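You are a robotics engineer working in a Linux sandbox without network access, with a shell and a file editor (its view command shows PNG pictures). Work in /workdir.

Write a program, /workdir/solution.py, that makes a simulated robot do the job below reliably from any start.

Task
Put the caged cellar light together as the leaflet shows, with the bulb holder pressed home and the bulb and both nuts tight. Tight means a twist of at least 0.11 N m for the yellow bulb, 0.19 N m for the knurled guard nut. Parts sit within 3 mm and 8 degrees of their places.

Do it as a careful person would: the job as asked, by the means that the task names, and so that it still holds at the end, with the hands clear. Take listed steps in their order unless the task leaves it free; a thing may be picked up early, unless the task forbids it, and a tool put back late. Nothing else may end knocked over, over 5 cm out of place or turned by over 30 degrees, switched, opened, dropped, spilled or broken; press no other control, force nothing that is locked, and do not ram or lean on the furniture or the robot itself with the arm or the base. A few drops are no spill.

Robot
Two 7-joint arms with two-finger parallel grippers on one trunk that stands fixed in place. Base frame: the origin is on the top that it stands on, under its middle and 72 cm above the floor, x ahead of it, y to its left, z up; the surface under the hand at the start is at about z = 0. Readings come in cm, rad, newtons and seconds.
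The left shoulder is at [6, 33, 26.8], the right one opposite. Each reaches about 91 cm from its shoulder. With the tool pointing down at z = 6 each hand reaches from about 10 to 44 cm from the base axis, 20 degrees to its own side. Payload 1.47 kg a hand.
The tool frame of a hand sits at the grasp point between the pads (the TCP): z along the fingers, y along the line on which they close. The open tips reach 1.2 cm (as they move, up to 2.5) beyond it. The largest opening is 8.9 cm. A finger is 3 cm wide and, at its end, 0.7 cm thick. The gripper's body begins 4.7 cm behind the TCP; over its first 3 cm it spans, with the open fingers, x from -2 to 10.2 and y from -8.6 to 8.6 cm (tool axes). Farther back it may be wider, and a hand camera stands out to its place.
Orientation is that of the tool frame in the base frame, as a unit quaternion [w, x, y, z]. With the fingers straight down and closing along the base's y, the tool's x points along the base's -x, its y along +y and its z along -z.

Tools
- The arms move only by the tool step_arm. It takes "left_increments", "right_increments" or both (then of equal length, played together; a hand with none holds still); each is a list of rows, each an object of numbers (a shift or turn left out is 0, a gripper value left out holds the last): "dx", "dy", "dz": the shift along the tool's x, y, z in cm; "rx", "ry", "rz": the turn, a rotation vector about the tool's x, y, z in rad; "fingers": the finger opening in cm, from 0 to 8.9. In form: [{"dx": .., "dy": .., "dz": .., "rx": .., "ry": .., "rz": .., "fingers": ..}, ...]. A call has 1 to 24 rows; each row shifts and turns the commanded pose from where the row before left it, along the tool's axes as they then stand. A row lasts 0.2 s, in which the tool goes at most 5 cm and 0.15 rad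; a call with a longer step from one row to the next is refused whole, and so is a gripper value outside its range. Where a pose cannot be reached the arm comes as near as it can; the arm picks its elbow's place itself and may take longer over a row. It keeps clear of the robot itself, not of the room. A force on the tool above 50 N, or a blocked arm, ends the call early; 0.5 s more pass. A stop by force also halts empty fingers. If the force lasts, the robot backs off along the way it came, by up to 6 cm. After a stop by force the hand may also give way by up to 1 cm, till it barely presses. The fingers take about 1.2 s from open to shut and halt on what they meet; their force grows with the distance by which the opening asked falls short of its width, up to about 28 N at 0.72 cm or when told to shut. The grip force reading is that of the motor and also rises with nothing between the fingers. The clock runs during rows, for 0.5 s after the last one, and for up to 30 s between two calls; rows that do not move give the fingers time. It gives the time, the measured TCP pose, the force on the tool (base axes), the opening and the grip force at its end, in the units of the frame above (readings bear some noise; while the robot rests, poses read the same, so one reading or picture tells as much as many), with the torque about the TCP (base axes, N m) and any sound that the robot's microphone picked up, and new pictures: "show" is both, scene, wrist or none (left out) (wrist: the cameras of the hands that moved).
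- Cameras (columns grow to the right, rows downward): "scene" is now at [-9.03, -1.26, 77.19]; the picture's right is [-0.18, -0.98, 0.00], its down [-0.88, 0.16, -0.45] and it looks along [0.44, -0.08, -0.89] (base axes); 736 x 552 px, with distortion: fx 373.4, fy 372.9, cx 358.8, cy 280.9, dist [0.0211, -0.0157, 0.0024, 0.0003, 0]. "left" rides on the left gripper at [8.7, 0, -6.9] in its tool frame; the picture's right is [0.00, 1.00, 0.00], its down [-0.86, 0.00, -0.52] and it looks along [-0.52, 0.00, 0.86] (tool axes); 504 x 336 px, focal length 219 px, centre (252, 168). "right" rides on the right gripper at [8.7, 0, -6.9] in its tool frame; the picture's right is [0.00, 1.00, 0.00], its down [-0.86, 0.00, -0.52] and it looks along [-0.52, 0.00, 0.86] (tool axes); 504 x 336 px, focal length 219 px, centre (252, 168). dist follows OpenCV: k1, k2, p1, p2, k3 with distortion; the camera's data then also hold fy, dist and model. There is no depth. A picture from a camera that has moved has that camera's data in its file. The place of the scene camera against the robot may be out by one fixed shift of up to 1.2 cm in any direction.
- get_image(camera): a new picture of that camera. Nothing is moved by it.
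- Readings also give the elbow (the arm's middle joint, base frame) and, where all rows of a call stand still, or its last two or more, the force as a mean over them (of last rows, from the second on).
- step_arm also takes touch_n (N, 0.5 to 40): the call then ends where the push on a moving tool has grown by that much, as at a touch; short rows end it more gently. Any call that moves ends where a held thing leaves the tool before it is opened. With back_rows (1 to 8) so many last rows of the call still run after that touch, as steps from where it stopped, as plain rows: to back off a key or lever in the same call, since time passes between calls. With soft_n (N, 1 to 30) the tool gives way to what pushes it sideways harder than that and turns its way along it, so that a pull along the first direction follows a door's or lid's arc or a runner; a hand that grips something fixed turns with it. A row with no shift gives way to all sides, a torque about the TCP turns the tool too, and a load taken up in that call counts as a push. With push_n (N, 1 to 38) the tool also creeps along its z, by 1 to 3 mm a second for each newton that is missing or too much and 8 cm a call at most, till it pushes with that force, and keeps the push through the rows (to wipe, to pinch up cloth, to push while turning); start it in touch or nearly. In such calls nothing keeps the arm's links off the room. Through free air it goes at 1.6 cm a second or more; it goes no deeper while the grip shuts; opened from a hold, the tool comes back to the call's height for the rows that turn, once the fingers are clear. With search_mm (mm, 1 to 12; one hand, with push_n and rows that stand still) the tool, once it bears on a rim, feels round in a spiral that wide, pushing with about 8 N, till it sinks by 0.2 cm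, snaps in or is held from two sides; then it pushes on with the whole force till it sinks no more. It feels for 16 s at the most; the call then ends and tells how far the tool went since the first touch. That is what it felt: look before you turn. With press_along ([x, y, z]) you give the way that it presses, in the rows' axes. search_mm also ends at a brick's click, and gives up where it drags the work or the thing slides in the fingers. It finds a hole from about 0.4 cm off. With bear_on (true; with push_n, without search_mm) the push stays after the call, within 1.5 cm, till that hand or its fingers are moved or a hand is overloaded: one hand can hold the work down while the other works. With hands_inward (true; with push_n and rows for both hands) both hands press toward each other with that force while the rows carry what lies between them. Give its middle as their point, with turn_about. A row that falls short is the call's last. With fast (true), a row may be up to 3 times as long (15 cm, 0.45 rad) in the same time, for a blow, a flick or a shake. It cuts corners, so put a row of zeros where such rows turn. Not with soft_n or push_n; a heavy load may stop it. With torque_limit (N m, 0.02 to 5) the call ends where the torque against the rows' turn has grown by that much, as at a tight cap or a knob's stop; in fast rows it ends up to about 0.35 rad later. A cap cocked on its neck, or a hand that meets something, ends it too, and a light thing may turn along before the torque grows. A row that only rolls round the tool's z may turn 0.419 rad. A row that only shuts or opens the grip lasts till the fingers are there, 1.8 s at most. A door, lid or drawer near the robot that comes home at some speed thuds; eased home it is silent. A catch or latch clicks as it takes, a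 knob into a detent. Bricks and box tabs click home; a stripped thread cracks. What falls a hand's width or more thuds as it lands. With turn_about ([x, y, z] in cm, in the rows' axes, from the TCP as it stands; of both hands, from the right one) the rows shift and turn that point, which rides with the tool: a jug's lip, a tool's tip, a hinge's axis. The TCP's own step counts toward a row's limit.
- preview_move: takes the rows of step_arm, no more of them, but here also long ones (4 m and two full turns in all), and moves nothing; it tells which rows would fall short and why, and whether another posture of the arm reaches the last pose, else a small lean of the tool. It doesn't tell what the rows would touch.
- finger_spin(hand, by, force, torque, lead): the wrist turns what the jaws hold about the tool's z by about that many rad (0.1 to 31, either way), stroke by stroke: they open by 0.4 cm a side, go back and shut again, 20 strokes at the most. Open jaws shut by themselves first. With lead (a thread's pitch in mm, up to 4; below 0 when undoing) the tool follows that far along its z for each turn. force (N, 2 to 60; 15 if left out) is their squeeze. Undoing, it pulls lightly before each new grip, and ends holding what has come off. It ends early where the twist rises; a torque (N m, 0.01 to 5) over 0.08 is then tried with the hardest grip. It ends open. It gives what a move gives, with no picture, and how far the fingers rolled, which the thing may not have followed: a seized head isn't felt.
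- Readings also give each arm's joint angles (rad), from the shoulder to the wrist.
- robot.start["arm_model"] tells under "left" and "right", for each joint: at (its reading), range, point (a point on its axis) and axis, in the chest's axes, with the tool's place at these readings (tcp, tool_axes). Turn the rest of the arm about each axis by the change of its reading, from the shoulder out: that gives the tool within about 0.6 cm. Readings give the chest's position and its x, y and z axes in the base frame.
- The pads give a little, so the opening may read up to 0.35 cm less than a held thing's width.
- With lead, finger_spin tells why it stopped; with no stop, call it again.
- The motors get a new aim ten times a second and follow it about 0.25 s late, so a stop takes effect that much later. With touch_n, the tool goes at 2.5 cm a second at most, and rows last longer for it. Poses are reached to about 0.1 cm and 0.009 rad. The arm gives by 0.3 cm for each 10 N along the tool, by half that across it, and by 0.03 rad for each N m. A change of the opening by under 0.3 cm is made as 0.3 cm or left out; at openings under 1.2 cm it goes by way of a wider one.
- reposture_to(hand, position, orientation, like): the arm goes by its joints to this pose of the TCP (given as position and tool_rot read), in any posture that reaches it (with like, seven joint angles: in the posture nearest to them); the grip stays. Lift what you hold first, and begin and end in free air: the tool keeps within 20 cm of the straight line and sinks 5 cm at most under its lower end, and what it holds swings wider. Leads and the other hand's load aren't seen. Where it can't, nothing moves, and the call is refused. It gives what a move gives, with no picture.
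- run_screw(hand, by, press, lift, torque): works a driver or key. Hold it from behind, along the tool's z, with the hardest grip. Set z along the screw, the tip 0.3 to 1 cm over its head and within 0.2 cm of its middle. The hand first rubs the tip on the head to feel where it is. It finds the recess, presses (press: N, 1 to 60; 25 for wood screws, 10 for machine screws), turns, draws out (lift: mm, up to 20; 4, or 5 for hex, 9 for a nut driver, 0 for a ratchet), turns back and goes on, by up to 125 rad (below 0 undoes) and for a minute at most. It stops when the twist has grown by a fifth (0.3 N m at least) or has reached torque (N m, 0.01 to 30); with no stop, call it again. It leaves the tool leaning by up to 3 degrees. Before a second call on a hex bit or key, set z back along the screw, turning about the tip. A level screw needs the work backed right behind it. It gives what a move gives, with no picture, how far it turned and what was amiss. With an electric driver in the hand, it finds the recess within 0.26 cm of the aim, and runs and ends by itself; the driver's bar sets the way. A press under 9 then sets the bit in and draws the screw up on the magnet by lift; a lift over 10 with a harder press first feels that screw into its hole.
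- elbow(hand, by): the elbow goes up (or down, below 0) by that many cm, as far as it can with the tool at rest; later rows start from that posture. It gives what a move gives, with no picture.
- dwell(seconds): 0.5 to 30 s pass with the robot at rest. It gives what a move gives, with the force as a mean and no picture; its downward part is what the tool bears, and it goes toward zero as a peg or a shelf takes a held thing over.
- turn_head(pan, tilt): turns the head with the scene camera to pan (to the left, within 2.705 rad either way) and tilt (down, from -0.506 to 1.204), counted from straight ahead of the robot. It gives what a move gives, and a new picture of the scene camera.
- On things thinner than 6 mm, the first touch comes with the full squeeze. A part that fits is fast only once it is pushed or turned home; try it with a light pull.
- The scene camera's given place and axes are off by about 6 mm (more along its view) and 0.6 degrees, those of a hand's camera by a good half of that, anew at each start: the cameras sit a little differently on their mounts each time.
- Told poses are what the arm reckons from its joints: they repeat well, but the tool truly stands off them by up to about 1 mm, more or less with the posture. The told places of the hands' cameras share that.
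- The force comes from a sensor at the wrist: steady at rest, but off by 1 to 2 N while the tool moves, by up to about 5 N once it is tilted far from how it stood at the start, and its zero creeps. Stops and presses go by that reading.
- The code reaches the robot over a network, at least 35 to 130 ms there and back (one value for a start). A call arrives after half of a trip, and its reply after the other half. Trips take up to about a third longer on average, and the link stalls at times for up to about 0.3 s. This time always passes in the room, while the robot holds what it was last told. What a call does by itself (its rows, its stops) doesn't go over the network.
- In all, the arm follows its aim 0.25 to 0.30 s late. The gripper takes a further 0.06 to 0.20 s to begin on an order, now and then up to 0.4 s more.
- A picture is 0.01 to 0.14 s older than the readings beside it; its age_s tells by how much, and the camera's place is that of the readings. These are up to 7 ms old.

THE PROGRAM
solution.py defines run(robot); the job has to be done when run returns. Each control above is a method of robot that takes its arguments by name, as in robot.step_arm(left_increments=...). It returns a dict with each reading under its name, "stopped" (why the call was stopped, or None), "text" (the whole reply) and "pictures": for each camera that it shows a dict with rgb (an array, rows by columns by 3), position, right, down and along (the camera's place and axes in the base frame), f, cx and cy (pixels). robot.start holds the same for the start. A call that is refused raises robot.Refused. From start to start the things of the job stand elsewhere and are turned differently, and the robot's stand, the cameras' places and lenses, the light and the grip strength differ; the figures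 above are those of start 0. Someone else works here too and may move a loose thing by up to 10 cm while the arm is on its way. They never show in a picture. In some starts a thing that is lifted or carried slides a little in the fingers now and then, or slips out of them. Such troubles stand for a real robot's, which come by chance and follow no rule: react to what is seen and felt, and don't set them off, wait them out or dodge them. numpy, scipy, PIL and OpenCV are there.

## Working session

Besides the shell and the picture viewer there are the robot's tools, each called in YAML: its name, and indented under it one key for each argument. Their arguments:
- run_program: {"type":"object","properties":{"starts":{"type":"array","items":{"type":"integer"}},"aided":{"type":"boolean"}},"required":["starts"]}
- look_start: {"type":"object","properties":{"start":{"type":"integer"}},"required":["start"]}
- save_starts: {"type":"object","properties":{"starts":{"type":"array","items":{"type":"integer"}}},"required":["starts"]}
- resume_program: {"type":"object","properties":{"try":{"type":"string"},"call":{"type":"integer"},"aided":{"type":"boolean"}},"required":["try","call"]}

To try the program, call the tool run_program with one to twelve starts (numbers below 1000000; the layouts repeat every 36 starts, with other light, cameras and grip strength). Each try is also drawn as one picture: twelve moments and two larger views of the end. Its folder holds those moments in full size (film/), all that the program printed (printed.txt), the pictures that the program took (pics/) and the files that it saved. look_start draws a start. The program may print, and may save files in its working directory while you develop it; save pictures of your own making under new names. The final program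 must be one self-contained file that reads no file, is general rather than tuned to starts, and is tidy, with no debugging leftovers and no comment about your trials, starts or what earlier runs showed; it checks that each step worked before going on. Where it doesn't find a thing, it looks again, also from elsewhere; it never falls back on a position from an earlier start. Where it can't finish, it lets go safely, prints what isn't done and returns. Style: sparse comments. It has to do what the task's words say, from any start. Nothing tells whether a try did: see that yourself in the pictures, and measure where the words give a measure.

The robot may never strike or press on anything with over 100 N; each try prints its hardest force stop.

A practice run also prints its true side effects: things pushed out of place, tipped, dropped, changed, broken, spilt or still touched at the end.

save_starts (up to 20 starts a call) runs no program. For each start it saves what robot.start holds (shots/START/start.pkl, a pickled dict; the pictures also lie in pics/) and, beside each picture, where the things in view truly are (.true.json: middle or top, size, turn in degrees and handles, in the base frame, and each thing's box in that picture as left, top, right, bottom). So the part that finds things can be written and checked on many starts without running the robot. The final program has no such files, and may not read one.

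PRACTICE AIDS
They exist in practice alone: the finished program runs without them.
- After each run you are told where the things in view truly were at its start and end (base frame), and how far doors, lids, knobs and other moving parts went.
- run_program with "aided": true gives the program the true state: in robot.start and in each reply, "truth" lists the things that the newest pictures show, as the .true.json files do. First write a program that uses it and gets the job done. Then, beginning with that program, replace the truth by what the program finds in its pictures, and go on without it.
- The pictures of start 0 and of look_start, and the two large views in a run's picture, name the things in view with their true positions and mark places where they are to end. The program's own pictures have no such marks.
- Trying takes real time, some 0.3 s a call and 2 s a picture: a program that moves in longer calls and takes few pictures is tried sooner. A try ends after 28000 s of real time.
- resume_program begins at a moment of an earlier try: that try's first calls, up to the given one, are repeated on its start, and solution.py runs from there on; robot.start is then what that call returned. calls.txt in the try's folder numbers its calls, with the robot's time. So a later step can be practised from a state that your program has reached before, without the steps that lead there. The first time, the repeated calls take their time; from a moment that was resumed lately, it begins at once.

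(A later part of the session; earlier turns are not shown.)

```bash
cd /workdir && cat src/h_rig.py src/b_models.py
```

```text
from g_grasps import *  # build: drop

ACROSS = np.array([90, -90])
# Target against the board, distance, elevation and bearing of the views that take in the whole work.
SURVEY = {'left': [((4, 18, 1.4), 33, 65, 150), ((-12, 12, 1.4), 33, 65, 30), ((0, 0, 6.8), 25, 50, 150),
                   ((0, 0, 6.8), 25, 60, 60)],
          'right': [((5, -20, 3.4), 33, 65, 210), ((-10, -20, 1.4), 33, 65, -20), ((0, 0, 6.8), 25, 50, 215),
                    ((0, 0, 6.8), 25, 60, -50)]}


def around(point, radius=3.0):
    return point + radius * np.array([0 * X, X, -X, Y, -Y])


class Rig:
    """The robot, and what it has seen of the things before it."""

    def __init__(self, robot):
        self.robot, self.state = robot, robot.start
        self.table, self.mast, self.canopy = (Thing(shape, np.eye(4)) for shape in (TABLE, MAST, UNEXPLORED))
        self.board, self.base, self.leaflet, self.room = map(Thing, (BOARD, BASE, LEAFLET, SURROUNDINGS))
        self.parts = light_parts()
        self.things = [self.table, self.mast, self.board, self.base, self.leaflet, self.room, *self.parts]
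        self.arms = [Arm(self, 'left'), Arm(self, 'right')]
        self.failures, self.chance = 0, np.random.default_rng(0)

    def whims(self, count):
        """Chance additions to costs, so that a step that keeps failing is tried in other ways."""
        return 0.8 * max(self.failures - 1, 0) * self.chance.random(count)

    @property
    def known(self):
        return [t for t in self.things if t.T is not None] + [arm.linkage.column for arm in self.arms]

    @property
    def loose(self):
        return [part for part in self.parts if not part.seated and all(arm.held is not part for arm in self.arms)]

    def track_base(self, views):
        """Follows the base, which has some play between its pegs, and what is on it."""
        things, found = [self.base, *(part for part in self.parts if part.seated)], []
        starts = [thing.T for thing in things]
        for reaches in (3, 2, 2), (8, 6, 4, 2):
            for thing, T in zip(things, starts):
                thing.T = T
            fit([Unknown(things, (0.3, 0.3, 0.005, 0.001, 0.001, 0.04), self.base.T)], views, self.known, reaches)
            found.append((agreement(self.base, views, self.known), [thing.T for thing in things]))
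        for thing, T in zip(things, max(found, key=lambda pair: pair[0])[1]):
            thing.T = T

    def look(self, points, distance, elevation, bearing=None, arms=None, low=False):
        """A list with one picture of the points, or an empty one where no hand gets a view."""
        for arm in arms or sorted(self.arms, key=lambda arm: norm(arm.linkage.shoulder - points[0])):
            arm.other.park()
            with contextlib.suppress(Trouble):
                arm.travel(arm.viewpoints(points, distance, elevation, bearing, [] if low else [self.canopy]))
                return [arm.picture()]
        return []

    def look_twice(self, target, radius, distance, elevation):
        views = self.look(around(target, radius), distance, elevation)
        bearing = heading(views[0].eye - target) if views else 180
        return views + self.look(around(target, radius), distance, elevation, bearing + ACROSS)

    def find_board(self):
        views = [arm.view(self.robot.start) for arm in self.arms]
        for y in (-14, 12, -40, None):
            found = []
            for T in standing_guesses(BOARD, (-6, 0, 6), lattice((30, -10), (16, 44), 1.0), 1.2, views, self.known, 3):
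                board, base = Thing(BOARD, T), Thing(BASE, T)
                fit([Unknown([board, base], (2, 2, 0.01, 0.001, 0.001, 0.1), T)], views, self.known,
                    (14, 12, 10, 8, 6, 5, 4, 3, 2, 2), True)
                found.append((min(likeness(board, views, [base]), agreement(base, views, [board])), board.T))
                for arm in self.arms:
                    arm.mount.offset = np.zeros(6)
            score, T = max(found, key=lambda pair: pair[0])
            if score > 0.33:
                self.board.T = self.base.T = self.room.T = T
                self.canopy = Thing(Shape(hull=[LOOSE_ROOM, LEAFLET_ROOM]), T)
                return
            if y is not None:
                views = [view for arm, aside in zip(self.arms, (10, -10))
                         for view in self.look(around(np.array([28, y + aside, 2.0])), 40, 70, 180, [arm])]
        raise Trouble('the board with the base is not to be seen')

    def survey(self, turned=0):
        return [view for arm in self.arms for target, distance, elevation, bearing in SURVEY[arm.side]
                for view in self.look(around(apply(self.board.T, target)), distance, elevation, bearing + turned, [arm])]

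    def explore(self):
        """Finds the board, learns how the cameras sit, and then finds the leaflet and the parts."""
        self.find_board()
        views = self.survey()
        fit([Unknown([t], (1, 1, 0.01, 0.001, 0.001, 0.03), t.T) for t in (self.board, self.base)], views, self.known,
            (14, 12, 10, 8, 6, 5, 4, 3, 2, 2), True)
        table = apply(self.board.T, level(np.r_[lattice((14, 0), (3, 32), 1), lattice((-15, 0), (4, 32), 1)], 0.05))
        table = table.reshape(-1, 3)
        for arm in self.arms:
            hues = [view.sample(view.hues, view.project(table)[None])[0][view.shows(table, self.known)]
                    for view in views if view.mount is arm.mount]
            arm.mount.grey = tuple(np.median(np.concatenate(hues), 0).tolist())
        self.find_leaflet(views)
        self.find_parts(views)

    def find_leaflet(self, views):
        xy, found = lattice(self.board.T[:2, 3] + (28, 0), (9, 15), 0.8), []
        for T in standing_guesses(LEAFLET, range(-15, 16, 3), xy, 0.8, views, self.known, 4):
            found.append(Thing(LEAFLET, T))
            fit([Unknown(found[-1:], (2, 2, 0.05, 0.005, 0.005, 0.1), T)], views, self.known, (7, 5, 4, 3, 2, 2))
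        best = max(found, key=lambda thing: agreement(thing, views, self.known))
        if agreement(best, views, self.known) > 0.35:
            self.leaflet.T, self.canopy = best.T, Thing(Shape(hull=[LOOSE_ROOM]), self.board.T)
        else:
            self.things.append(Thing(Shape(hull=[LEAFLET_ROOM]), self.board.T))

    def find_parts(self, views, reach=(26, 37)):
        for part in sorted(self.loose, key=lambda part: part.shape is NUT):
            if part.T is None:
                T, score = search(part, self.board.T[:3, 3], reach, self.board, views, self.known)
                part.T = T if score > 0.8 * SURE else None

    def notice_changes(self, views):
        """Looks for the loose parts that the pictures should show where they were, but don't."""
        for part in self.loose:
            if part.T is not None:
                seen = [view for view in views if norm(view.eye - part.middle) < 22 + 3 * part.size
                        and view.shows(apply(part.T, part.core.skin), [t for t in self.known if t is not part]).mean() > 0.6]
                if seen and not self.stays(part, seen, 0.8):
                    T, score = search(part, part.middle, 12, self.board, views, self.known)
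                    part.T = T if score > SURE else None

    def stays(self, part, views, within):
        """Whether the pictures show the part so near to where it is thought to be."""
        thing, others = Thing(part.shape, part.T), [t for t in self.known if t is not part]
        fit([Unknown([thing], (0.4, 0.4, 0.2, 0.05, 0.05, 0.05))], views, others, (5, 3, 2))
        aside = max(norm(np.cross(thing.middle - part.middle, unit(part.middle - view.eye))) for view in views)
        return aside < within and likeness(thing, views, others) > 0.55 * SURE

    def locate(self, part):
        """Finds out just how the part lies, and gives the pictures that show it."""
        views = []
        if part.T is None and part.left_at is not None:
            views = self.look_twice(level(part.left_at[:2], 2.0), 6, 28, 62)
            T, score = search(part, part.left_at, 13, self.board, views, self.known)
            part.T = T if score > SURE else None
        for attempt in range(5):
            if part.T is None or attempt < 2 and any(p.T is None for p in self.loose):
                self.find_parts(self.survey(50 * attempt) + views, (26 + 2 * attempt, 37 + 2 * attempt))
            if part.T is None:
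                continue
            target = part.middle
            points = around(target + 0.3 * Z, 0.6 * part.size)
            views = self.look(points, 25, 62)
            self.notice_changes(views)
            if part.T is None or norm(part.middle - target) > 3 or attempt < 1 and any(p.T is None for p in self.loose):
                continue
            bearing = heading(views[0].eye - target) if views else 180
            for aside in (70, -70):
                views += self.look(points, 15 + 1.5 * part.size, 42, bearing + aside, low=True)
            part.T, score = search(part, part.middle, 2, self.board, views, self.known)
            if score > SURE:
                settle(part, self.board, views, self.known)
                part.left_at = None
                return views
            part.T = None
        raise Trouble(f'the {part.name} is not to be found')
from a_geometry import *  # build: drop


def rod(radius, bottom, top, at=(0, 0)):
    return Turned([(0, bottom), (radius, bottom), (radius, top), (0, top)], at)


def ring(inner, outer, height):
    return Turned([(inner, 0), (outer, 0), (outer, height), (inner, height)])


def dome(radius, z):
    return [(radius * np.cos(a), z + radius * np.sin(a)) for a in np.radians(np.arange(0, 90, 12))] + [(0, z + radius)]


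def bands(*rings):
    return [circle(radius, z, count=10) for radius, z in rings]


def frame_lines(low, high, z):
    points = [(low[0], low[1], z), (high[0], low[1], z), (high[0], high[1], z), (low[0], high[1], z)]
    return [line(a, b, int(norm(np.subtract(a, b)) / 1.2)) for a, b in zip(points, points[1:] + points[:1])]


def diamond(big, small, bottom, top):
    """The plate of the base or the guard, and its upper edge."""
    a = np.degrees(np.arcsin((big - small) / STUD))
    edge = []
    for side, half in ((1, 0), (-1, 180)):
        edge += [circle(small, top, (0, side * STUD), 6, (half + a, half + 180 - a)),
                 circle(big, top, (0, 0), 8, (half - a, half + a))]
        for way in (1, -1):
            out = np.array([way * np.cos(np.radians(a)), side * np.sin(np.radians(a)), 0])
            edge.append(line(big * out + (0, 0, top), small * out + (0, side * STUD, top), 10))
    polygon = cv2.convexHull(joined(edge)[0][:, :2].astype(np.float32))[:, 0].astype(float)
    return Plate(polygon, bottom, top), edge


def base_shape():
    plate, edge = diamond(4.8, 1.2, 1.2, 1.87)
    body = Turned([(0, 1.4), (4.3, 1.4), (4.3, 4.0), (4.1, 4.22), (2.47, 4.22), (2.47, 5.5), (0, 5.5)])
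    post = [(0, 1.4), (0.7, 1.4), (0.7, 5.15), (0.3, 5.15), (0.3, 6.3), (0.15, 6.6), (0, 6.6)]
    posts = [Turned(post, (0, y)) for y in (STUD, -STUD)]
    holes = [circle(0.24, 5.5, (0, y)) for y in (PIN, -PIN)]
    return Shape([plate, body, *posts, Box((3, -1, 1.8), (6, 1, 3.8))], curves=edge + holes)


def board_shape():
    rack = (2.2, -27), (7.8, -12)
    rails = [Box((-8.8, y - 0.4, 1), (-1.2, y + 0.4, 2)) for y in (22.9, 26.7)]
    return Shape([Box((-10, -30, 0), (10, 30, BOARD_TOP)), Box((*rack[0], 1), (*rack[1], 3.2))], rails,
                 frame_lines((-10, -30), (10, 30), BOARD_TOP) + frame_lines(*rack, 3.2) + [circle(1.4, 3.2, (5, -23.5))],
                 colour=WOOD, paint=[line((x, -29, BOARD_TOP), (x, 29, BOARD_TOP), 12) for x in (-8, 8.5)])


def guard_shapes():
    """The guard, as much of it as looks alike from all sides, and the rest."""
    plate, edge = diamond(4.1, 1.1, 0, 0.4)
    knob, mouth = rod(1.1, 11.4, 13), circle(3.13, 0.4, count=30)
    hoops, bars = [circle(3.55, z, count=24) for z in (4.0, 8.1)], []
    for a in (45, 135, 225, 315):
        bow = [turn(Z, a) @ (r, 0, z) for r, z in ((3.6, 0.5), (3.6, 9.3), (3.3, 10.5), (2.2, 11.45), (1.1, 11.5))]
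        bars += [line(p, q, round(norm(q - p) / 0.9)) for p, q in zip(bow, bow[1:])]
    cage = Turned([(0, 0.1), (3.75, 0.1), (3.75, 9.4), (3.45, 10.6), (2.3, 11.6), (0, 11.6)])
    holes = [circle(0.37, 0.4, (0, y)) for y in (STUD, -STUD)]
    return (Shape([plate, knob], [cage], [*edge, mouth, *holes], [Wires(hoops + bars, 0.13)]),
            Shape([knob], [cage], [mouth], [Wires(hoops, 0.13)]), Shape([plate], [], edge, [Wires(bars, 0.13)]))


def holder_shapes():
    """The bulb holder, its body and its pins."""
    body = Turned([(0, 0), (2.15, 0), (2.15, 0.8), (1.8, 0.8), (1.8, 3), (1.35, 3), (1.35, 0.87), (0, 0.87)])
    pins = [rod(0.2, -1.1, 0.1, (0, y)) for y in (PIN, -PIN)]
    return Shape([body, *pins]), Shape([body]), Shape(pins)


def leaflet_shape():
    lean = pose((-9.7, 0, 0), turn(Y, np.degrees(np.arctan2(15.4, 26.5))))
    sheet = Box((0, -21, 0), (0.5, 21, 30.65), lean)
    a, b, c, d = apply(lean, [(0, -21, 0), (0, 21, 0), (0, 21, 30.65), (0, -21, 30.65)])
    return Shape([sheet], [Box((-0.55, -21.5, 0), (0.5, 21.5, 31), lean), Box((0.5, -21, -6), (16, 21, 24), lean),
                           Box((4, -21, 0), (9.7, 21, 25))],
                 [line(a, b, 30), line(b, c, 24), line(c, d, 30), line(d, a, 24)])


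def finger_tip(width):
    """How far the fingers reach beyond the TCP."""
    return np.sqrt(5.5 ** 2 - (width / 2 - 0.89) ** 2) - 3.0


def pad_edges(width):
    far, near, end, root = -1.41, 1.52, finger_tip(width) - 0.265, finger_tip(width) - 4.015
    sides = [((far, root + 0.5), (far, end - 0.5)), ((near, root + 0.5), (near, end - 0.5)),
             ((-1, end), (1, end)), ((-0.8, root), (0.8, root))]
    return joined([line((a[0], y, a[1]), (b[0], y, b[1]), 6) for a, b in sides for y in (width / 2, -width / 2)])


@functools.lru_cache(None)
def hand_model(width):
    """The gripper's shape, points on it and the room that each point should keep."""
    half, tip = width / 2, finger_tip(width)
    pieces = [(Box((-2.1, -5.4, -7.7), (3.5, 5.4, -4.7)), 1.5, 0.5),
              (Box((-3.7, -4.6, -15), (3.7, 4.6, -8.2)), 2.0, 0.6),
              (Box((-5.6, -2, -12.3), (-3.2, 2, -8)), 1.5, 0.4),
              (Box((7.5, -1.8, -10.3), (11, 1.8, -6.3)), 1.4, 0.8),
              (Box((3.5, -1.4, -13), (8, 1.4, -9)), 2.0, 0.6)]
    for side in (1, -1):
        pieces += [(Box((-1.5, side * half, tip - 0.7), (1.5, side * (half + 0.7), tip)), 0.75, 0.1),
                   (Box((-1.5, side * half, tip - 4.2), (1.5, side * (half + 1.4), tip - 0.9)), 1.0, 0.15),
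                   (Box((-1.1, side * (half + 0.4), tip - 5.4), (1.1, side * (half + 2.6), tip - 4.2)), 1.2, 0.3),
                   (Box((-1.1, side * (half + 0.8), -9), (1.1, side * (half + 4.2), tip - 5.6)), 1.7, 0.3)]
    skins = [box.skin(spacing) for box, spacing, _ in pieces]
    boxes = [box for box, _, _ in pieces]
    return (Shape(boxes[:3] + boxes[5:], boxes[3:5]), np.concatenate(skins),
            np.concatenate([np.full(len(skin), room) for skin, (_, _, room) in zip(skins, pieces)]))


def hand(width):
    return hand_model(round(float(np.clip(width, 0, OPEN)), 1))


OPEN = 8.9
STUD = 7.2
PIN = 0.9
BOARD_TOP = 1.2

# Ranges of redness and of yellow-green tint against the table's grey, and how soft their limits are.
WOOD = (0.14, 0.42), (-0.14, 0.2), 0.06
COPPER = (0.42, 0.8), (-0.55, -0.08), 0.08
RED = (0.7, 9), (-9, -0.5), 0.2
YELLOW = (-0.2, 0.5), (0.2, 9), 0.14
GLASS = (-0.1, 0.15), (0.035, 0.22), 0.04

BASE = base_shape()
BOARD = board_shape()
LEAFLET = leaflet_shape()
GUARD, *GUARD_PIECES = guard_shapes()
HOLDER, *HOLDER_PIECES = holder_shapes()
COLLAR = Shape([ring(1.84, 2.35, 1.6)], colour=COPPER, paint=bands((2.1, 0.4), (2.1, 1.2)))
BULB = Shape([Turned([(0, 0), (0.5, 0), (1.28, 0.4), (1.28, 2.2), (1.35, 3.2), (1.55, 3.9), (1.75, 4.6), (2.03, 5.3),
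                      *dome(2.1, 6.2)])], curves=[circle(1.31, 2.15)],
             colour=YELLOW, paint=bands((0.8, 3.3), (1.2, 4.8), (1.4, 6.9)))
GASKET = Shape([ring(2.6, 3.4, 0.5)], colour=RED, paint=[circle(3.0, 0.25, count=20)])
GLOBE = Shape([Turned([(0, 0), (3.5, 0), (3.5, 0.6), (3.0, 0.6), *dome(3.0, 8.2)], spacing=0.6)], clear=True,
              colour=GLASS, paint=bands((2.1, 2), (2.1, 4.5), (2.1, 7), (1.8, 9.3)))
NUT = Shape([Turned([(0.3, 0), (0.75, 0), (0.75, 0.5), (1.2, 0.5), (1.2, 1.5), (0.3, 1.5)], spacing=0.3)],
            colour=YELLOW, paint=bands((0.8, 1.0), (0.45, 0.4)))

MAST = Shape([rod(5.7, 0, 7), Box((-8, -2.9, 0), (8, 2.9, 10.5)), Box((-16, -3.5, 0), (3.5, 3.5, 18)),
              Box((-20, -3.5, 0), (0, 3.5, 66))],
             [Box((-22, -12, 64), (4, 12, 95))])
TABLE = Shape(hull=[Box((-200, -200, -50), (200, 200, 0))])
SURROUNDINGS = Shape(hull=[Box((42, -200, 0), (90, 200, 200)), Box((-10, 38, 0), (20, 120, 9.5)),
                           Box((20, 42, 0), (50, 120, 29))])
UNEXPLORED = Shape(hull=[Box((10, -200, 0), (200, 200, 16)), Box((50, -200, 0), (200, 200, 30))])
LOOSE_ROOM = Box((-60, -38, 0), (26, 38, 14.5))
LEAFLET_ROOM = Box((0, -45, -10), (30, 45, 31), pose((11, 0, 0), turn(Y, 30)))
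```

```bash
cd /workdir && ls runs | tail -30; grep -n -v '^search\|^PREVIEW' runs/049_start64/log.txt | cut -c1-230 | sed -n 1,200p | grep -n 'PLAN\|SIGHT\|push_n\|SEAT\|TROUBLE\|NUDGE\|snap\|LOCATED' | cut -c1-260
```

```text
046_start24
046_start25
046_start4
046_start5
046_start9
047_start16
047_start18
047_start19
047_start20
047_start26
047_start27
047_start28
047_start29
048_start41
048_start48
048_start49
048_start51
048_start57
048_start64
048_start65
048_start66
048_start67
048_start68
048_start69
048_start71
049_start64
050_start57
051_start66
052_start71
053_start24
10:11:LOCATED bulb holder [ 37.83 -24.79   2.51] tilt 105.3 yaw -13.0 like 0.55 o001 cpu 6
11:12:TROUBLE no hand can take the bulb holder as it lies
12:13:NUDGE bulb holder right tilt 0 [ 37.16 -19.12   4.3 ] [ 38.37 -25.2    4.3 ]
32:35:LOCATED bulb holder [ 38.44 -27.91   2.29] tilt 98.9 yaw 1.4 like 0.56 o002 cpu 22
33:36:PLAN bulb holder right cost 4.0 gap 0.0 tilts 28 25 hold 1 rest [ 12.11 -12.15   2.24] tilt 99.0 yaw -0.0 cpu 25
68:72:LOCATED bulb holder [ 12.03 -12.44   2.17] tilt 98.5 yaw -167.9 like 0.40 o003 cpu 30
69:73:PLAN bulb holder right cost 7.6 gap 0.0 tilts 70 30 final cpu 31
94:98:SIGHT bulb holder rel [ 0.1  -0.07  3.47] tilt 0.3 yaw 0.1 grip [0.5  0.04 3.88] 29.8 like [0.31 0.32] base [26.21 -6.16  0.02] -0.0 [0.27 0.52] o004
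96:100:SIGHT bulb holder rel [-0.06 -0.05  1.59] tilt 0.4 yaw 0.0 grip [0.57 0.08 3.93] 29.8 like [0.28 0.34] base [26.2  -6.17  0.02] 0.0 [0.25 0.48] o005
99:103:  #187 t373 step_a r 6 {'push_n': 7, 'press_along': [0.5, 0.0, 0.87], 'search_mm': 3} [27.71 -6.79 10.46] F [ 2.  -1.2  6.7] Tz 0.000 w 3.47 
103:107:SIGHT bulb holder rel [-0.03 -0.43  1.82] tilt 0.2 yaw 0.1 grip [0.57 0.1  3.92] 29.9 like [0.26 0.33] base [26.21 -6.14  0.02] -0.1 [0.27 0.47] o006
105:109:SIGHT bulb holder rel [-0.09 -0.11  1.72] tilt 3.0 yaw 1.1 grip [0.64 0.13 3.96] 33.1 like [0.33 0.31] base [26.21 -6.15  0.02] -0.0 [0.26 0.48] o007
107:111:SIGHT bulb holder rel [-0.03 -0.07  1.87] tilt 0.3 yaw 1.0 grip [0.67 0.13 3.92] 33.1 like [0.31 0.32] base [26.23 -6.15  0.02] -0.0 [0.24 0.49] o008
110:114:  #201 t399 step_a r 6 {'push_n': 7, 'press_along': [0.55, -0.0, 0.84], 'search_mm': 3} [27.7  -6.78 10.34] F [ 2.  -0.9  5.2] Tz 0.020 w 3.47 
114:118:SIGHT bulb holder rel [-0.   -0.39  1.77] tilt 3.5 yaw 1.2 grip [0.78 0.15 3.84] 36.7 like [0.35 0.32] base [26.22 -6.13  0.02] -0.1 [0.27 0.47] o009
116:120:SIGHT bulb holder rel [0.11 0.08 1.81] tilt 0.3 yaw 0.6 grip [0.8  0.15 3.84] 36.7 like [0.33 0.36] base [26.22 -6.14  0.02] -0.0 [0.25 0.48] o010
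119:123:  #212 t423 step_a r 6 {'push_n': 7, 'press_along': [0.6, 0.01, 0.8], 'search_mm': 3} [28.22 -6.38 10.22] F [-0.4  1.9  4.7] Tz -0.030 w 3.47 
123:127:SIGHT bulb holder rel [ 0.41 -0.01  1.76] tilt 0.5 yaw 0.7 grip [0.85 0.16 3.8 ] 37.1 like [0.27 0.42] base [26.21 -6.14  0.02] -0.0 [0.23 0.49] o011
125:129:SIGHT bulb holder rel [ 0.07 -0.1   1.83] tilt 0.5 yaw 1.2 grip [0.86 0.16 3.76] 37.5 like [0.31 0.44] base [26.22 -6.13  0.03] -0.0 [0.26 0.51] o012
127:131:TROUBLE the bulb holder does not go to its seat
133:137:TROUBLE reposture_to was refused: it found no way there; nothing moved
137:142:TROUBLE reposture_to was refused: it found no way there; nothing moved
154:161:LOCATED bulb holder [ 12.46 -11.94   2.29] tilt 98.2 yaw 94.1 like 0.47 o013 cpu 43
155:162:PLAN bulb holder right cost 7.0 gap 0.0 tilts 69 30 final cpu 44
175:182:SIGHT bulb holder rel [-0.06 -0.24  3.77] tilt 0.3 yaw -179.9 grip [0.   0.02 3.8 ] 30.1 like [0.32 0.38] base [26.24 -6.12  0.03] -0.1 [0.38 0.53] o014
177:184:SIGHT bulb holder rel [-0.03 -0.05  1.7 ] tilt 0.3 yaw -180.0 grip [-0.02  0.03  3.81] 30.3 like [0.42 0.43] base [26.24 -6.11  0.03] -0.1 [0.35 0.5 ] o015
180:187:  #276 t552 step_a r 6 {'push_n': 7, 'press_along': [0.5, -0.0, 0.86], 'search_mm': 3} [26.01 -4.03  9.33] F [-1.3 -4.8  9.7] Tz -0.190 w 3.55 
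184:191:  #280 t557 step_a r 6 {'push_n': 30, 'press_along': [0.53, -0.0, 0.85]} [26.04 -3.6   8.69] F [-4.2 -5.3 27.4] Tz -0.030 w 3.55 
185:192:  #281 t559 step_a r 6 {'push_n': 38, 'press_along': [0.54, -0.0, 0.84]} [26.06 -3.58  8.55] F [-5.7 -8.3 35.7] Tz -0.040 w 3.55 
192:199:SEAT bulb holder [-0.01  0.1   0.25] tilt 3.1 yaw 0.1 like 0.53 2 True base [26.15 -5.92  0.03] 0.1 o016
```

```bash
cd /workdir && cat runs/053_start24/log.txt | cut -c1-220 | head -120
```

```text
ENV 2 {'OPENBLAS_NUM_THREADS': '1', 'OMP_NUM_THREADS': '1'} 2
  #257 t449 repost l   [44.11 12.   40.54] F [-0.1 -0.6  0.3] Tz -0.030 w 2.67 
  #258 t452 repost l   [38.34 68.99 37.52] F [ 0.1 -0.1  0.1] Tz 0.010 w 2.67 
  #259 t454 repost r   [18.8  -7.98 22.03] F [-0.4 -0.1 -0.3] Tz -0.010 w 1.2 
  #260 t455 repost r   [ 28.34 -19.42  23.61] F [-0.6 -0.2 -0.2] Tz 0.040 w 1.2 
  #261 t456 repost r   [ 26.49 -16.23  21.88] F [0.1 0.1 0. ] Tz -0.020 w 1.2 
  #262 t457 repost r   [19.13 -9.5  20.08] F [ 0.1 -0.1  0.2] Tz -0.010 w 1.2 
  #263 t458 repost r   [19.14 -6.53 19.99] F [-0.2 -0.1  0.2] Tz -0.010 w 1.2 
  #265 t461 repost r   [27.74  0.7  20.06] F [0.1 0.2 0.3] Tz -0.020 w 1.2 
SEAT gasket [-0.23  0.07  0.91] tilt 14.6 yaw 177.6 like 0.51 2 False base [26.52 -6.63  0.01] -2.6 o001
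TAMP right tilt 54 [27.36 -6.88  7.13]
  #267 t464 step_a r 1  [27.69  0.7  20.03] F [-0.1  0.2 -0.2] Tz 0.000 w 5.36 
  #268 t466 repost r   [27.39 -6.87 24.15] F [0.2 0.3 0.3] Tz 0.040 w 5.36 
  #269 t467 repost r   [27.37 -6.9  19.13] F [0.1 0.2 0.1] Tz 0.030 w 5.36 
  #270 t473 step_a r 24 {'touch_n': 8} [27.3  -6.89 11.92] F [-0.1  0.2 -0.1] Tz 0.030 w 5.36 
  #271 t476 step_a r 16 {'touch_n': 8} [27.27 -6.87  8.04] F [0.2 0.  0.1] Tz 0.020 w 5.36 STOP stopped in row 16 (right hand): touch
  #272 t481 step_a r 19  [27.22 -6.82 19.09] F [ 0.   0.1 -0.3] Tz 0.020 w 5.36 
  #273 t482 repost r   [27.19 -6.76 24.12] F [-0.1  0.3 -0.1] Tz 0.030 w 5.36 
  #274 t483 repost r   [33.79 -6.66 20.07] F [-0.3  0.3  0.1] Tz 0.010 w 5.36 
  #276 t486 repost r   [27.83  0.56 20.07] F [ 0.1  0.4 -0.3] Tz -0.010 w 5.36 
SEAT gasket [-0.06  0.1   0.89] tilt 14.4 yaw 177.9 like 0.50 2 False base [26.45 -6.63  0.01] -2.7 o002
TAMP right tilt 54 [27.29 -6.89  7.13]
  #278 t489 repost r   [27.28 -6.88 24.11] F [ 0.   0.1 -0.2] Tz 0.010 w 5.36 
  #279 t490 repost r   [27.25 -6.82 19.13] F [ 0.3  0.1 -0.2] Tz 0.030 w 5.36 
  #280 t496 step_a r 24 {'touch_n': 8} [27.19 -6.88 11.89] F [0.1 0.1 0.4] Tz 0.030 w 5.36 
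  #281 t499 step_a r 16 {'touch_n': 8} [27.1  -6.89  8.  ] F [ 0.3  0.4 -0.1] Tz 0.060 w 5.36 STOP stopped in row 16 (right hand): touch
  #282 t504 step_a r 19  [27.22 -6.89 19.13] F [ 0.1  0.  -0.3] Tz 0.010 w 5.36 
  #283 t505 repost r   [27.23 -6.9  24.12] F [0.3 0.  0.1] Tz 0.010 w 5.36 
  #284 t506 repost r   [33.73 -6.62 19.99] F [0.2 0.3 0.2] Tz 0.020 w 5.36 
  #286 t509 repost r   [27.73  0.54 20.  ] F [0.2 0.1 0. ] Tz -0.020 w 5.36 
SEAT gasket [0.12 0.06 0.04] tilt 1.1 yaw -2.5 like 0.50 2 True base [26.45 -6.66  0.01] -2.5 o003
SNAP gasket call 287
```

```bash
cd /workdir && sed -n 160,205p runs/049_start64/log.txt | cut -c1-220; for s in 41 48 49 51 57 65 66 67 68 69 71; do echo == $s; grep -h "push_n': 3\|push_n': 7\|SEAT bulb holder\|PLAN bulb holder" runs/048_start$s/log.txt | head -6 | cut -c1-200; done
```

```text
search bulb holder 2 [ 12.46 -11.95   2.29] tilt 98.1 yaw 94.1 0.55
LOCATED bulb holder [ 12.46 -11.94   2.29] tilt 98.2 yaw 94.1 like 0.47 o013 cpu 43
PLAN bulb holder right cost 7.0 gap 0.0 tilts 69 30 final cpu 44
  #251 t497 repost r   [ 20.72 -18.41  21.44] F [ 0.2 -0.1  0. ] Tz 0.000 w 5.11 
  #252 t499 repost r   [ 12.38 -18.79  26.6 ] F [ 0.  -0.7  0. ] Tz 0.030 w 5.11 
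  #253 t501 repost r   [ 20.44 -21.52  24.48] F [-0.3 -0.4  0.5] Tz 0.090 w 5.11 
  #254 t502 repost r   [  8.88 -12.39  19.46] F [ 0.2 -1.   0.2] Tz 0.160 w 5.11 
  #255 t503 repost r   [  8.89 -12.35   9.52] F [ 0.  -0.7  0.3] Tz 0.120 w 5.11 
  #257 t506 step_a r 9 {'touch_n': 6} [  8.8  -12.42   4.68] F [-0.1 -0.6  0.2] Tz 0.100 w 5.11 
  #258 t508 step_a r 5 {'touch_n': 5} [  8.88 -12.4    3.48] F [-0.1 -0.6  0.3] Tz 0.100 w 5.11 
  #259 t509 step_a r 1  [  8.88 -12.42   3.48] F [-0.4 -0.6  0.8] Tz 0.120 w 3.55 
  #260 t511 step_a r 5 {'touch_n': 12} [  8.9  -12.43   5.5 ] F [ 0.3 -0.5 -0.7] Tz 0.090 w 3.55 
  #261 t512 step_a r 4  [  8.87 -12.37   9.5 ] F [-0.2 -0.8 -0.4] Tz 0.120 w 3.55 
NO ROUTE right True [ 0.85 -0.5   1.66  2.87 -0.45  1.09  2.74] [ 0.76  0.13  0.35  2.2  -0.27  1.31 -0.32]
NO ROUTE right True [ 0.85 -0.5   1.66  2.87 -0.45  1.09  2.74] [ 0.25  0.18  0.87  2.2  -0.35  1.34 -0.24]
  #262 t516 repost r   [  8.89 -12.43  19.5 ] F [-0.1 -0.6 -0.6] Tz 0.100 w 3.55 
  #263 t519 repost r   [ 17.5  -17.85  33.13] F [-0.2 -0.6 -0.4] Tz 0.090 w 3.55 
  #264 t520 repost r   [ 26.56 -21.18  32.54] F [-0.4 -0.7 -0.5] Tz 0.090 w 3.55 
  #265 t522 repost r   [26.2  -4.45 22.58] F [ 0.4 -0.5 -0.5] Tz -0.020 w 3.55 
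  #266 t523 repost r   [26.18 -4.44 12.61] F [ 0.1 -0.6 -0.6] Tz 0.000 w 3.55 
  #267 t528 repost l   [43.78 10.56 33.95] F [-0.9 -0.2 -0.4] Tz 0.020 w 8.89 
  #268 t529 repost l   [34.15 -8.96 19.22] F [-0.1 -0.4 -1.3] Tz -0.020 w 8.89 
SIGHT bulb holder rel [-0.06 -0.24  3.77] tilt 0.3 yaw -179.9 grip [0.   0.02 3.8 ] 30.1 like [0.32 0.38] base [26.24 -6.12  0.03] -0.1 [0.38 0.53] o014
  #271 t532 step_a r 4 {'touch_n': 6} [26.17 -4.22 10.52] F [ 0.2 -0.9 -0.1] Tz -0.010 w 3.55 
SIGHT bulb holder rel [-0.03 -0.05  1.7 ] tilt 0.3 yaw -180.0 grip [-0.02  0.03  3.81] 30.3 like [0.42 0.43] base [26.24 -6.11  0.03] -0.1 [0.35 0.5 ] o015
  #274 t533 step_a r 1 {'touch_n': 6} [26.18 -4.21 10.54] F [ 0.1 -0.8 -0.3] Tz 0.000 w 3.55 
  #275 t534 step_a r 5 {'touch_n': 6} [26.18 -4.12  9.99] F [ 0.1 -0.7  1.3] Tz 0.060 w 3.55 STOP stopped in row 5 (right hand): touch
  #276 t552 step_a r 6 {'push_n': 7, 'press_along': [0.5, -0.0, 0.86], 'search_mm': 3} [26.01 -4.03  9.33] F [-1.3 -4.8  9.7] Tz -0.190 w 3.55 
  #277 t553 step_a r 1  [26.03 -3.97  9.37] F [ 0.1 -3.3  2.1] Tz -0.030 w 3.55 
  #278 t553 step_a r 1  [26.05 -3.81  9.37] F [-0.5 -2.8  1.2] Tz 0.030 w 3.55 
  #279 t555 step_a r 7 {'touch_n': 6} [26.05 -3.8   9.37] F [-0.3 -1.4  0.6] Tz 0.040 w 3.55 STOP stopped in row 4 (right hand): touch
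  #280 t557 step_a r 6 {'push_n': 30, 'press_along': [0.53, -0.0, 0.85]} [26.04 -3.6   8.69] F [-4.2 -5.3 27.4] Tz -0.030 w 3.55 
  #281 t559 step_a r 6 {'push_n': 38, 'press_along': [0.54, -0.0, 0.84]} [26.06 -3.58  8.55] F [-5.7 -8.3 35.7] Tz -0.040 w 3.55 
  #282 t560 step_a r 3  [26.05 -3.61  8.55] F [-0.9 -4.2 15. ] Tz 0.060 w 3.55 
  #283 t561 step_a r 2  [26.05 -3.62  8.55] F [ 0.8 -2.2  4.5] Tz 0.090 w 3.55 
  #284 t563 step_a r 1  [26.05 -3.63  8.55] F [-0.6 -0.8  0.6] Tz 0.060 w 4.29 
  #285 t564 step_a r 1  [26.05 -3.63  8.54] F [-0.8 -0.8  0.4] Tz 0.070 w 5.15 
  #286 t565 step_a r 4 {'touch_n': 8} [25.9  -3.66  9.99] F [ 0.  -0.7  0.3] Tz 0.010 w 5.15 
  #287 t566 step_a r 3  [25.9  -3.68 12.16] F [-0.3 -0.6  0.6] Tz 0.030 w 5.15 
SEAT bulb holder [-0.01  0.1   0.25] tilt 3.1 yaw 0.1 like 0.53 2 True base [26.15 -5.92  0.03] 0.1 o016
  #290 t569 repost l   [51.75 18.01 33.15] F [-0.1 -0.5 -0.3] Tz -0.020 w 8.89 
  #291 t571 repost l   [43.07 60.51 36.88] F [-0.1 -0.5 -0.1] Tz -0.010 w 8.89 
  #292 t573 repost l   [38.39 69.07 37.56] F [ 0.4 -0.3 -0.1] Tz -0.020 w 8.89 
SNAP bulb holder call 292
  #293 t574 repost r   [25.78 -3.66 19.7 ] F [-0.1 -0.3  0.1] Tz 0.020 w 5.15 
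  #294 t578 repost r   [ 36.51 -20.84  20.64] F [ 0.  -0.4 -0.2] Tz 0.010 w 5.15 
== 41
PLAN bulb holder right cost 0.7 gap 0.0 tilts 0 0 final cpu 49
  #54 t131 step_a r 6 {'push_n': 7, 'press_along': [-0.0, 0.0, 1.0], 'search_mm': 3} [ 31.19 -11.     9.52] F [ 1.8 -1.5  5.3] Tz -0.140 w 3.51 
  #58 t136 step_a r 6 {'push_n': 30, 'press_along': [-0.01, 0.0, 1.0]} [ 31.19 -10.87   8.76] F [-5.2 -8.8 28.9] Tz 0.100 w 3.51  heard: snap
SEAT bulb holder [ 0.03 -0.02 -0.05] tilt 0.5 yaw -1.4 like 0.52 2 base [ 30.91 -10.99   0.01] -1.4 o004
  #151 t294 step_a l 6 {'push_n': 7, 'press_along': [0.95, 0.01, 0.3], 'search_mm': 3} [32.26 -9.94 13.35] F [-0.2  3.2  6.6] Tz -0.140 w 4.11 
  #432 t785 step_a l 6 {'push_n': 7, 'press_along': [0.26, 0.0, 0.97], 'search_mm': 3} [31.69 -3.04  9.06] F [1.  2.8 4.3] Tz 0.010 w 2.31 
== 48
PLAN bulb holder right cost 1.0 gap 0.0 tilts 0 0 final cpu 48
  #65 t144 step_a r 6 {'push_n': 30, 'press_along': [-0.01, 0.0, 1.0]} [26.28 -5.97  8.75] F [-7.2 -6.9 26.1] Tz 0.020 w 3.56  heard: snap
SEAT bulb holder [-0.04  0.06  0.02] tilt 1.5 yaw -0.1 like 0.53 2 base [26.19 -6.24  0.02] -0.1 o004
  #410 t724 step_a r 6 {'push_n': 7, 'press_along': [0.3, 0.0, 0.96], 'search_mm': 3} [26.93  1.74  9.09] F [ 2.  -0.7  0.1] Tz 0.040 w 2.32 STOP stopped in row 6 (right hand): it sank and bears again
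  #423 t753 step_a r 6 {'push_n': 7, 'press_along': [0.3, 0.0, 0.95], 'search_mm': 3} [26.56  0.8   9.06] F [3.5 3.7 5.1] Tz 0.040 w 2.32 
  #624 t1141 step_a r 6 {'push_n': 7, 'press_along': [0.48, -0.0, 0.88], 'search_mm': 3} [ 26.86 -14.71   8.86] F [-2.  -5.4  8.1] Tz 0.080 w 2.32 
== 49
PLAN bulb holder right cost 0.5 gap 0.0 tilts 0 0 final cpu 40
  #54 t133 step_a r 6 {'push_n': 7, 'press_along': [-0.0, -0.0, 1.0], 'search_mm': 3} [ 31.43 -11.24   9.79] F [-0.3 -2.7  2.4] Tz -0.010 w 3.49 STOP stopped in row 6 (right hand): it sank and bears a
  #57 t137 step_a r 6 {'push_n': 30, 'press_along': [0.0, 0.0, 1.0]} [ 31.55 -10.92   8.82] F [-6.8 -3.2 20.3] Tz 0.080 w 3.49  heard: snap
SEAT bulb holder [-0.02  0.04  0.02] tilt 1.5 yaw 0.5 like 0.58 2 base [ 31.47 -11.05   0.01] 0.5 o004
  #187 t365 step_a l 6 {'push_n': 7, 'press_along': [-0.95, -0.0, 0.31], 'search_mm': 3} [32.68 -9.73 13.8 ] F [ 0.2 -0.3  0.8] Tz 0.010 w 4.12 STOP stopped in row 6 (left hand): it sank and bears aga
  #487 t938 step_a r 6 {'push_n': 7, 'press_along': [0.26, 0.0, 0.97], 'search_mm': 3} [31.75 -3.7   9.32] F [4.1 2.2 5.4] Tz 0.000 w 2.32 
== 51
PLAN bulb holder right cost 0.7 gap 0.0 tilts 0 0 final cpu 42
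  #54 t123 step_a r 6 {'push_n': 7, 'press_along': [-0.01, 0.0, 1.0], 'search_mm': 3} [ 31.43 -10.88   9.39] F [1.6 0.7 5.3] Tz -0.170 w 3.54 
  #58 t128 step_a r 6 {'push_n': 30, 'press_along': [-0.01, -0.0, 1.0]} [ 31.33 -10.9    8.76] F [-9.2 -7.6 30.1] Tz 0.120 w 3.54  heard: snap
SEAT bulb holder [0.03 0.01 0.  ] tilt 0.6 yaw -1.0 like 0.49 2 base [ 31.24 -11.02   0.01] -1.0 o004
  #104 t199 step_a l 6 {'push_n': 7, 'press_along': [-0.01, -0.0, 1.0], 'search_mm': 3} [ 31.05 -11.01   9.26] F [0.  0.2 0.2] Tz 0.000 w 4.69 STOP stopped in row 6 (left hand): it sank and bears agai
  #416 t700 step_a r 6 {'push_n': 7, 'press_along': [0.59, -0.01, 0.8], 'search_mm': 3} [31.68 -3.2   9.32] F [-3.2  3.   7.3] Tz -0.050 w 2.35 
== 57
PLAN bulb holder right cost 0.7 gap 0.0 tilts 0 0 final cpu 42
  #54 t130 step_a r 6 {'push_n': 7, 'press_along': [0.0, 0.0, 1.0], 'search_mm': 3} [ 30.81 -11.34   9.43] F [ 1.8 -2.8  7.3] Tz 0.040 w 3.52 
  #58 t134 step_a r 6 {'push_n': 30, 'press_along': [0.0, 0.0, 1.0]} [ 30.98 -11.29   8.73] F [-4.2 -9.5 30.9] Tz 0.120 w 3.52  heard: snap
SEAT bulb holder [ 0.03 -0.02 -0.02] tilt 0.8 yaw 1.0 like 0.53 2 base [ 30.95 -11.35   0.01] 1.0 o004
  #390 t669 step_a r 6 {'push_n': 7, 'press_along': [0.21, 0.01, 0.98], 'search_mm': 3} [31.01 -4.14  9.51] F [-2.6  0.5  1.7] Tz -0.030 w 2.32 STOP stopped in row 6 (right hand): it sank and bears ag
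== 65
PLAN bulb holder right cost 0.7 gap 0.0 tilts 0 0 final cpu 32
  #54 t117 step_a r 6 {'push_n': 7, 'press_along': [-0.0, -0.0, 1.0], 'search_mm': 3} [ 31.35 -11.7    9.47] F [ 5.1 -0.7  5.9] Tz 0.060 w 3.53 
  #58 t121 step_a r 6 {'push_n': 30, 'press_along': [0.01, -0.01, 1.0]} [ 31.49 -11.48   8.77] F [-9.3 -5.8 30.9] Tz 0.080 w 3.53  heard: snap
SEAT bulb holder [ 0.05 -0.    0.02] tilt 1.0 yaw -1.0 like 0.56 2 base [ 31.39 -11.67   0.01] -1.0 o004
  #392 t661 step_a r 6 {'push_n': 7, 'press_along': [0.27, 0.0, 0.96], 'search_mm': 3} [32.46 -3.62  9.08] F [0.3 5.  2.7] Tz -0.240 w 2.3 
  #565 t996 step_a r 6 {'push_n': 7, 'press_along': [0.26, -0.0, 0.97], 'search_mm': 3} [ 31.65 -19.01   9.19] F [0.7 0.4 0.8] Tz 0.010 w 2.3 STOP stopped in row 6 (right hand): it sank and bears agai
== 66
PLAN bulb holder right cost 0.7 gap 0.0 tilts 0 0 final cpu 32
  #53 t128 step_a r 6 {'push_n': 7, 'press_along': [0.0, 0.0, 1.0], 'search_mm': 3} [ 31.12 -11.13   9.45] F [0.2 0.9 7.7] Tz -0.320 w 3.52 
  #57 t133 step_a r 6 {'push_n': 30, 'press_along': [-0.0, 0.0, 1.0]} [ 31.17 -11.19   8.76] F [-6.4 -8.9 28.8] Tz 0.110 w 3.52  heard: snap
SEAT bulb holder [0.02 0.   0.  ] tilt 0.7 yaw 1.2 like 0.54 2 base [ 31.11 -11.11   0.02] 1.2 o004
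== 67
PLAN bulb holder right cost 0.8 gap 0.0 tilts 0 0 final cpu 46
  #55 t108 step_a r 6 {'push_n': 30, 'press_along': [-0.01, 0.0, 1.0]} [ 31.36 -15.82   8.72] F [-10.7  -4.7  30.3] Tz -0.090 w 3.51  heard: snap
SEAT bulb holder [ 0.02  0.02 -0.04] tilt 0.7 yaw 0.8 like 0.57 2 base [ 31.18 -15.99   0.01] 0.8 o004
  #146 t241 step_a r 6 {'push_n': 7, 'press_along': [0.81, -0.0, 0.59], 'search_mm': 3} [ 31.23 -14.81  14.1 ] F [0.  0.2 0.4] Tz 0.000 w 4.09 STOP stopped in row 6 (right hand): it sank and bears aga
== 68
PLAN bulb holder right cost 0.7 gap 0.0 tilts 0 0 final cpu 40
  #53 t134 step_a r 6 {'push_n': 7, 'press_along': [-0.0, 0.0, 1.0], 'search_mm': 3} [ 31.29 -11.02   9.44] F [-3.   1.7  5.6] Tz 0.000 w 3.53 
  #57 t139 step_a r 6 {'push_n': 30, 'press_along': [-0.01, -0.01, 1.0]} [ 31.3  -11.05   8.71] F [-10.1  -6.4  29.9] Tz 0.090 w 3.53  heard: snap
SEAT bulb holder [0.03 0.02 0.02] tilt 0.8 yaw -1.6 like 0.56 2 base [ 31.06 -11.08   0.01] -1.6 o004
  #199 t375 step_a r 6 {'push_n': 7, 'press_along': [0.95, 0.01, 0.31], 'search_mm': 3} [ 31.98 -12.75  13.79] F [-0.5 -0.3  0.5] Tz -0.080 w 4.16 STOP stopped in row 6 (right hand): it sank and bears
  #442 t775 step_a l 6 {'push_n': 7, 'press_along': [0.26, -0.0, 0.97], 'search_mm': 3} [31.29 -3.07  9.17] F [1.1 3.8 1.8] Tz 0.020 w 2.31 STOP stopped in row 6 (left hand): it sank and bears again, 
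== 69
PLAN bulb holder right cost 0.8 gap 0.0 tilts 0 0 final cpu 42
  #54 t111 step_a r 6 {'push_n': 30, 'press_along': [-0.01, 0.0, 1.0]} [ 31.26 -15.97   8.74] F [-9.6 -5.5 29.9] Tz -0.090 w 3.51  heard: snap
SEAT bulb holder [0.02 0.04 0.  ] tilt 0.3 yaw 0.4 like 0.52 2 base [ 31.23 -16.06   0.02] 0.4 o004
  #486 t822 step_a r 6 {'push_n': 7, 'press_along': [0.23, -0.0, 0.97], 'search_mm': 3} [31.41 -8.33  9.18] F [0.2 0.1 1.4] Tz 0.030 w 2.32 STOP stopped in row 6 (right hand): it sank and bears again,
== 71
PLAN bulb holder right cost 0.4 gap 0.0 tilts 0 0 final cpu 48
  #65 t153 step_a r 6 {'push_n': 7, 'press_along': [-0.01, -0.0, 1.0], 'search_mm': 3} [31.2  -6.04  9.41] F [1.7 1.2 5.1] Tz -0.170 w 3.52 
  #69 t158 step_a r 6 {'push_n': 30, 'press_along': [0.0, -0.0, 1.0]} [31.13 -6.06  8.68] F [-4.4 -8.8 30.1] Tz 0.120 w 3.52  heard: snap
SEAT bulb holder [ 0.03 -0.   -0.07] tilt 0.9 yaw -0.9 like 0.47 2 base [31.16 -5.99  0.01] -0.9 o004
  #114 t232 step_a r 6 {'push_n': 7, 'press_along': [-0.01, 0.0, 1.0], 'search_mm': 3} [31.46 -6.05  8.97] F [ 0.4 -0.7  1.5] Tz -0.010 w 4.64 STOP stopped in row 6 (right hand): it sank and bears aga
  #348 t624 step_a r 6 {'push_n': 7, 'press_along': [-0.0, 0.01, 1.0], 'search_mm': 3} [31.57 -6.32 12.41] F [ 0.   0.  -1.6] Tz 0.000 w 6.0 STOP stopped in row 6 (right hand): it sank and bears again
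```

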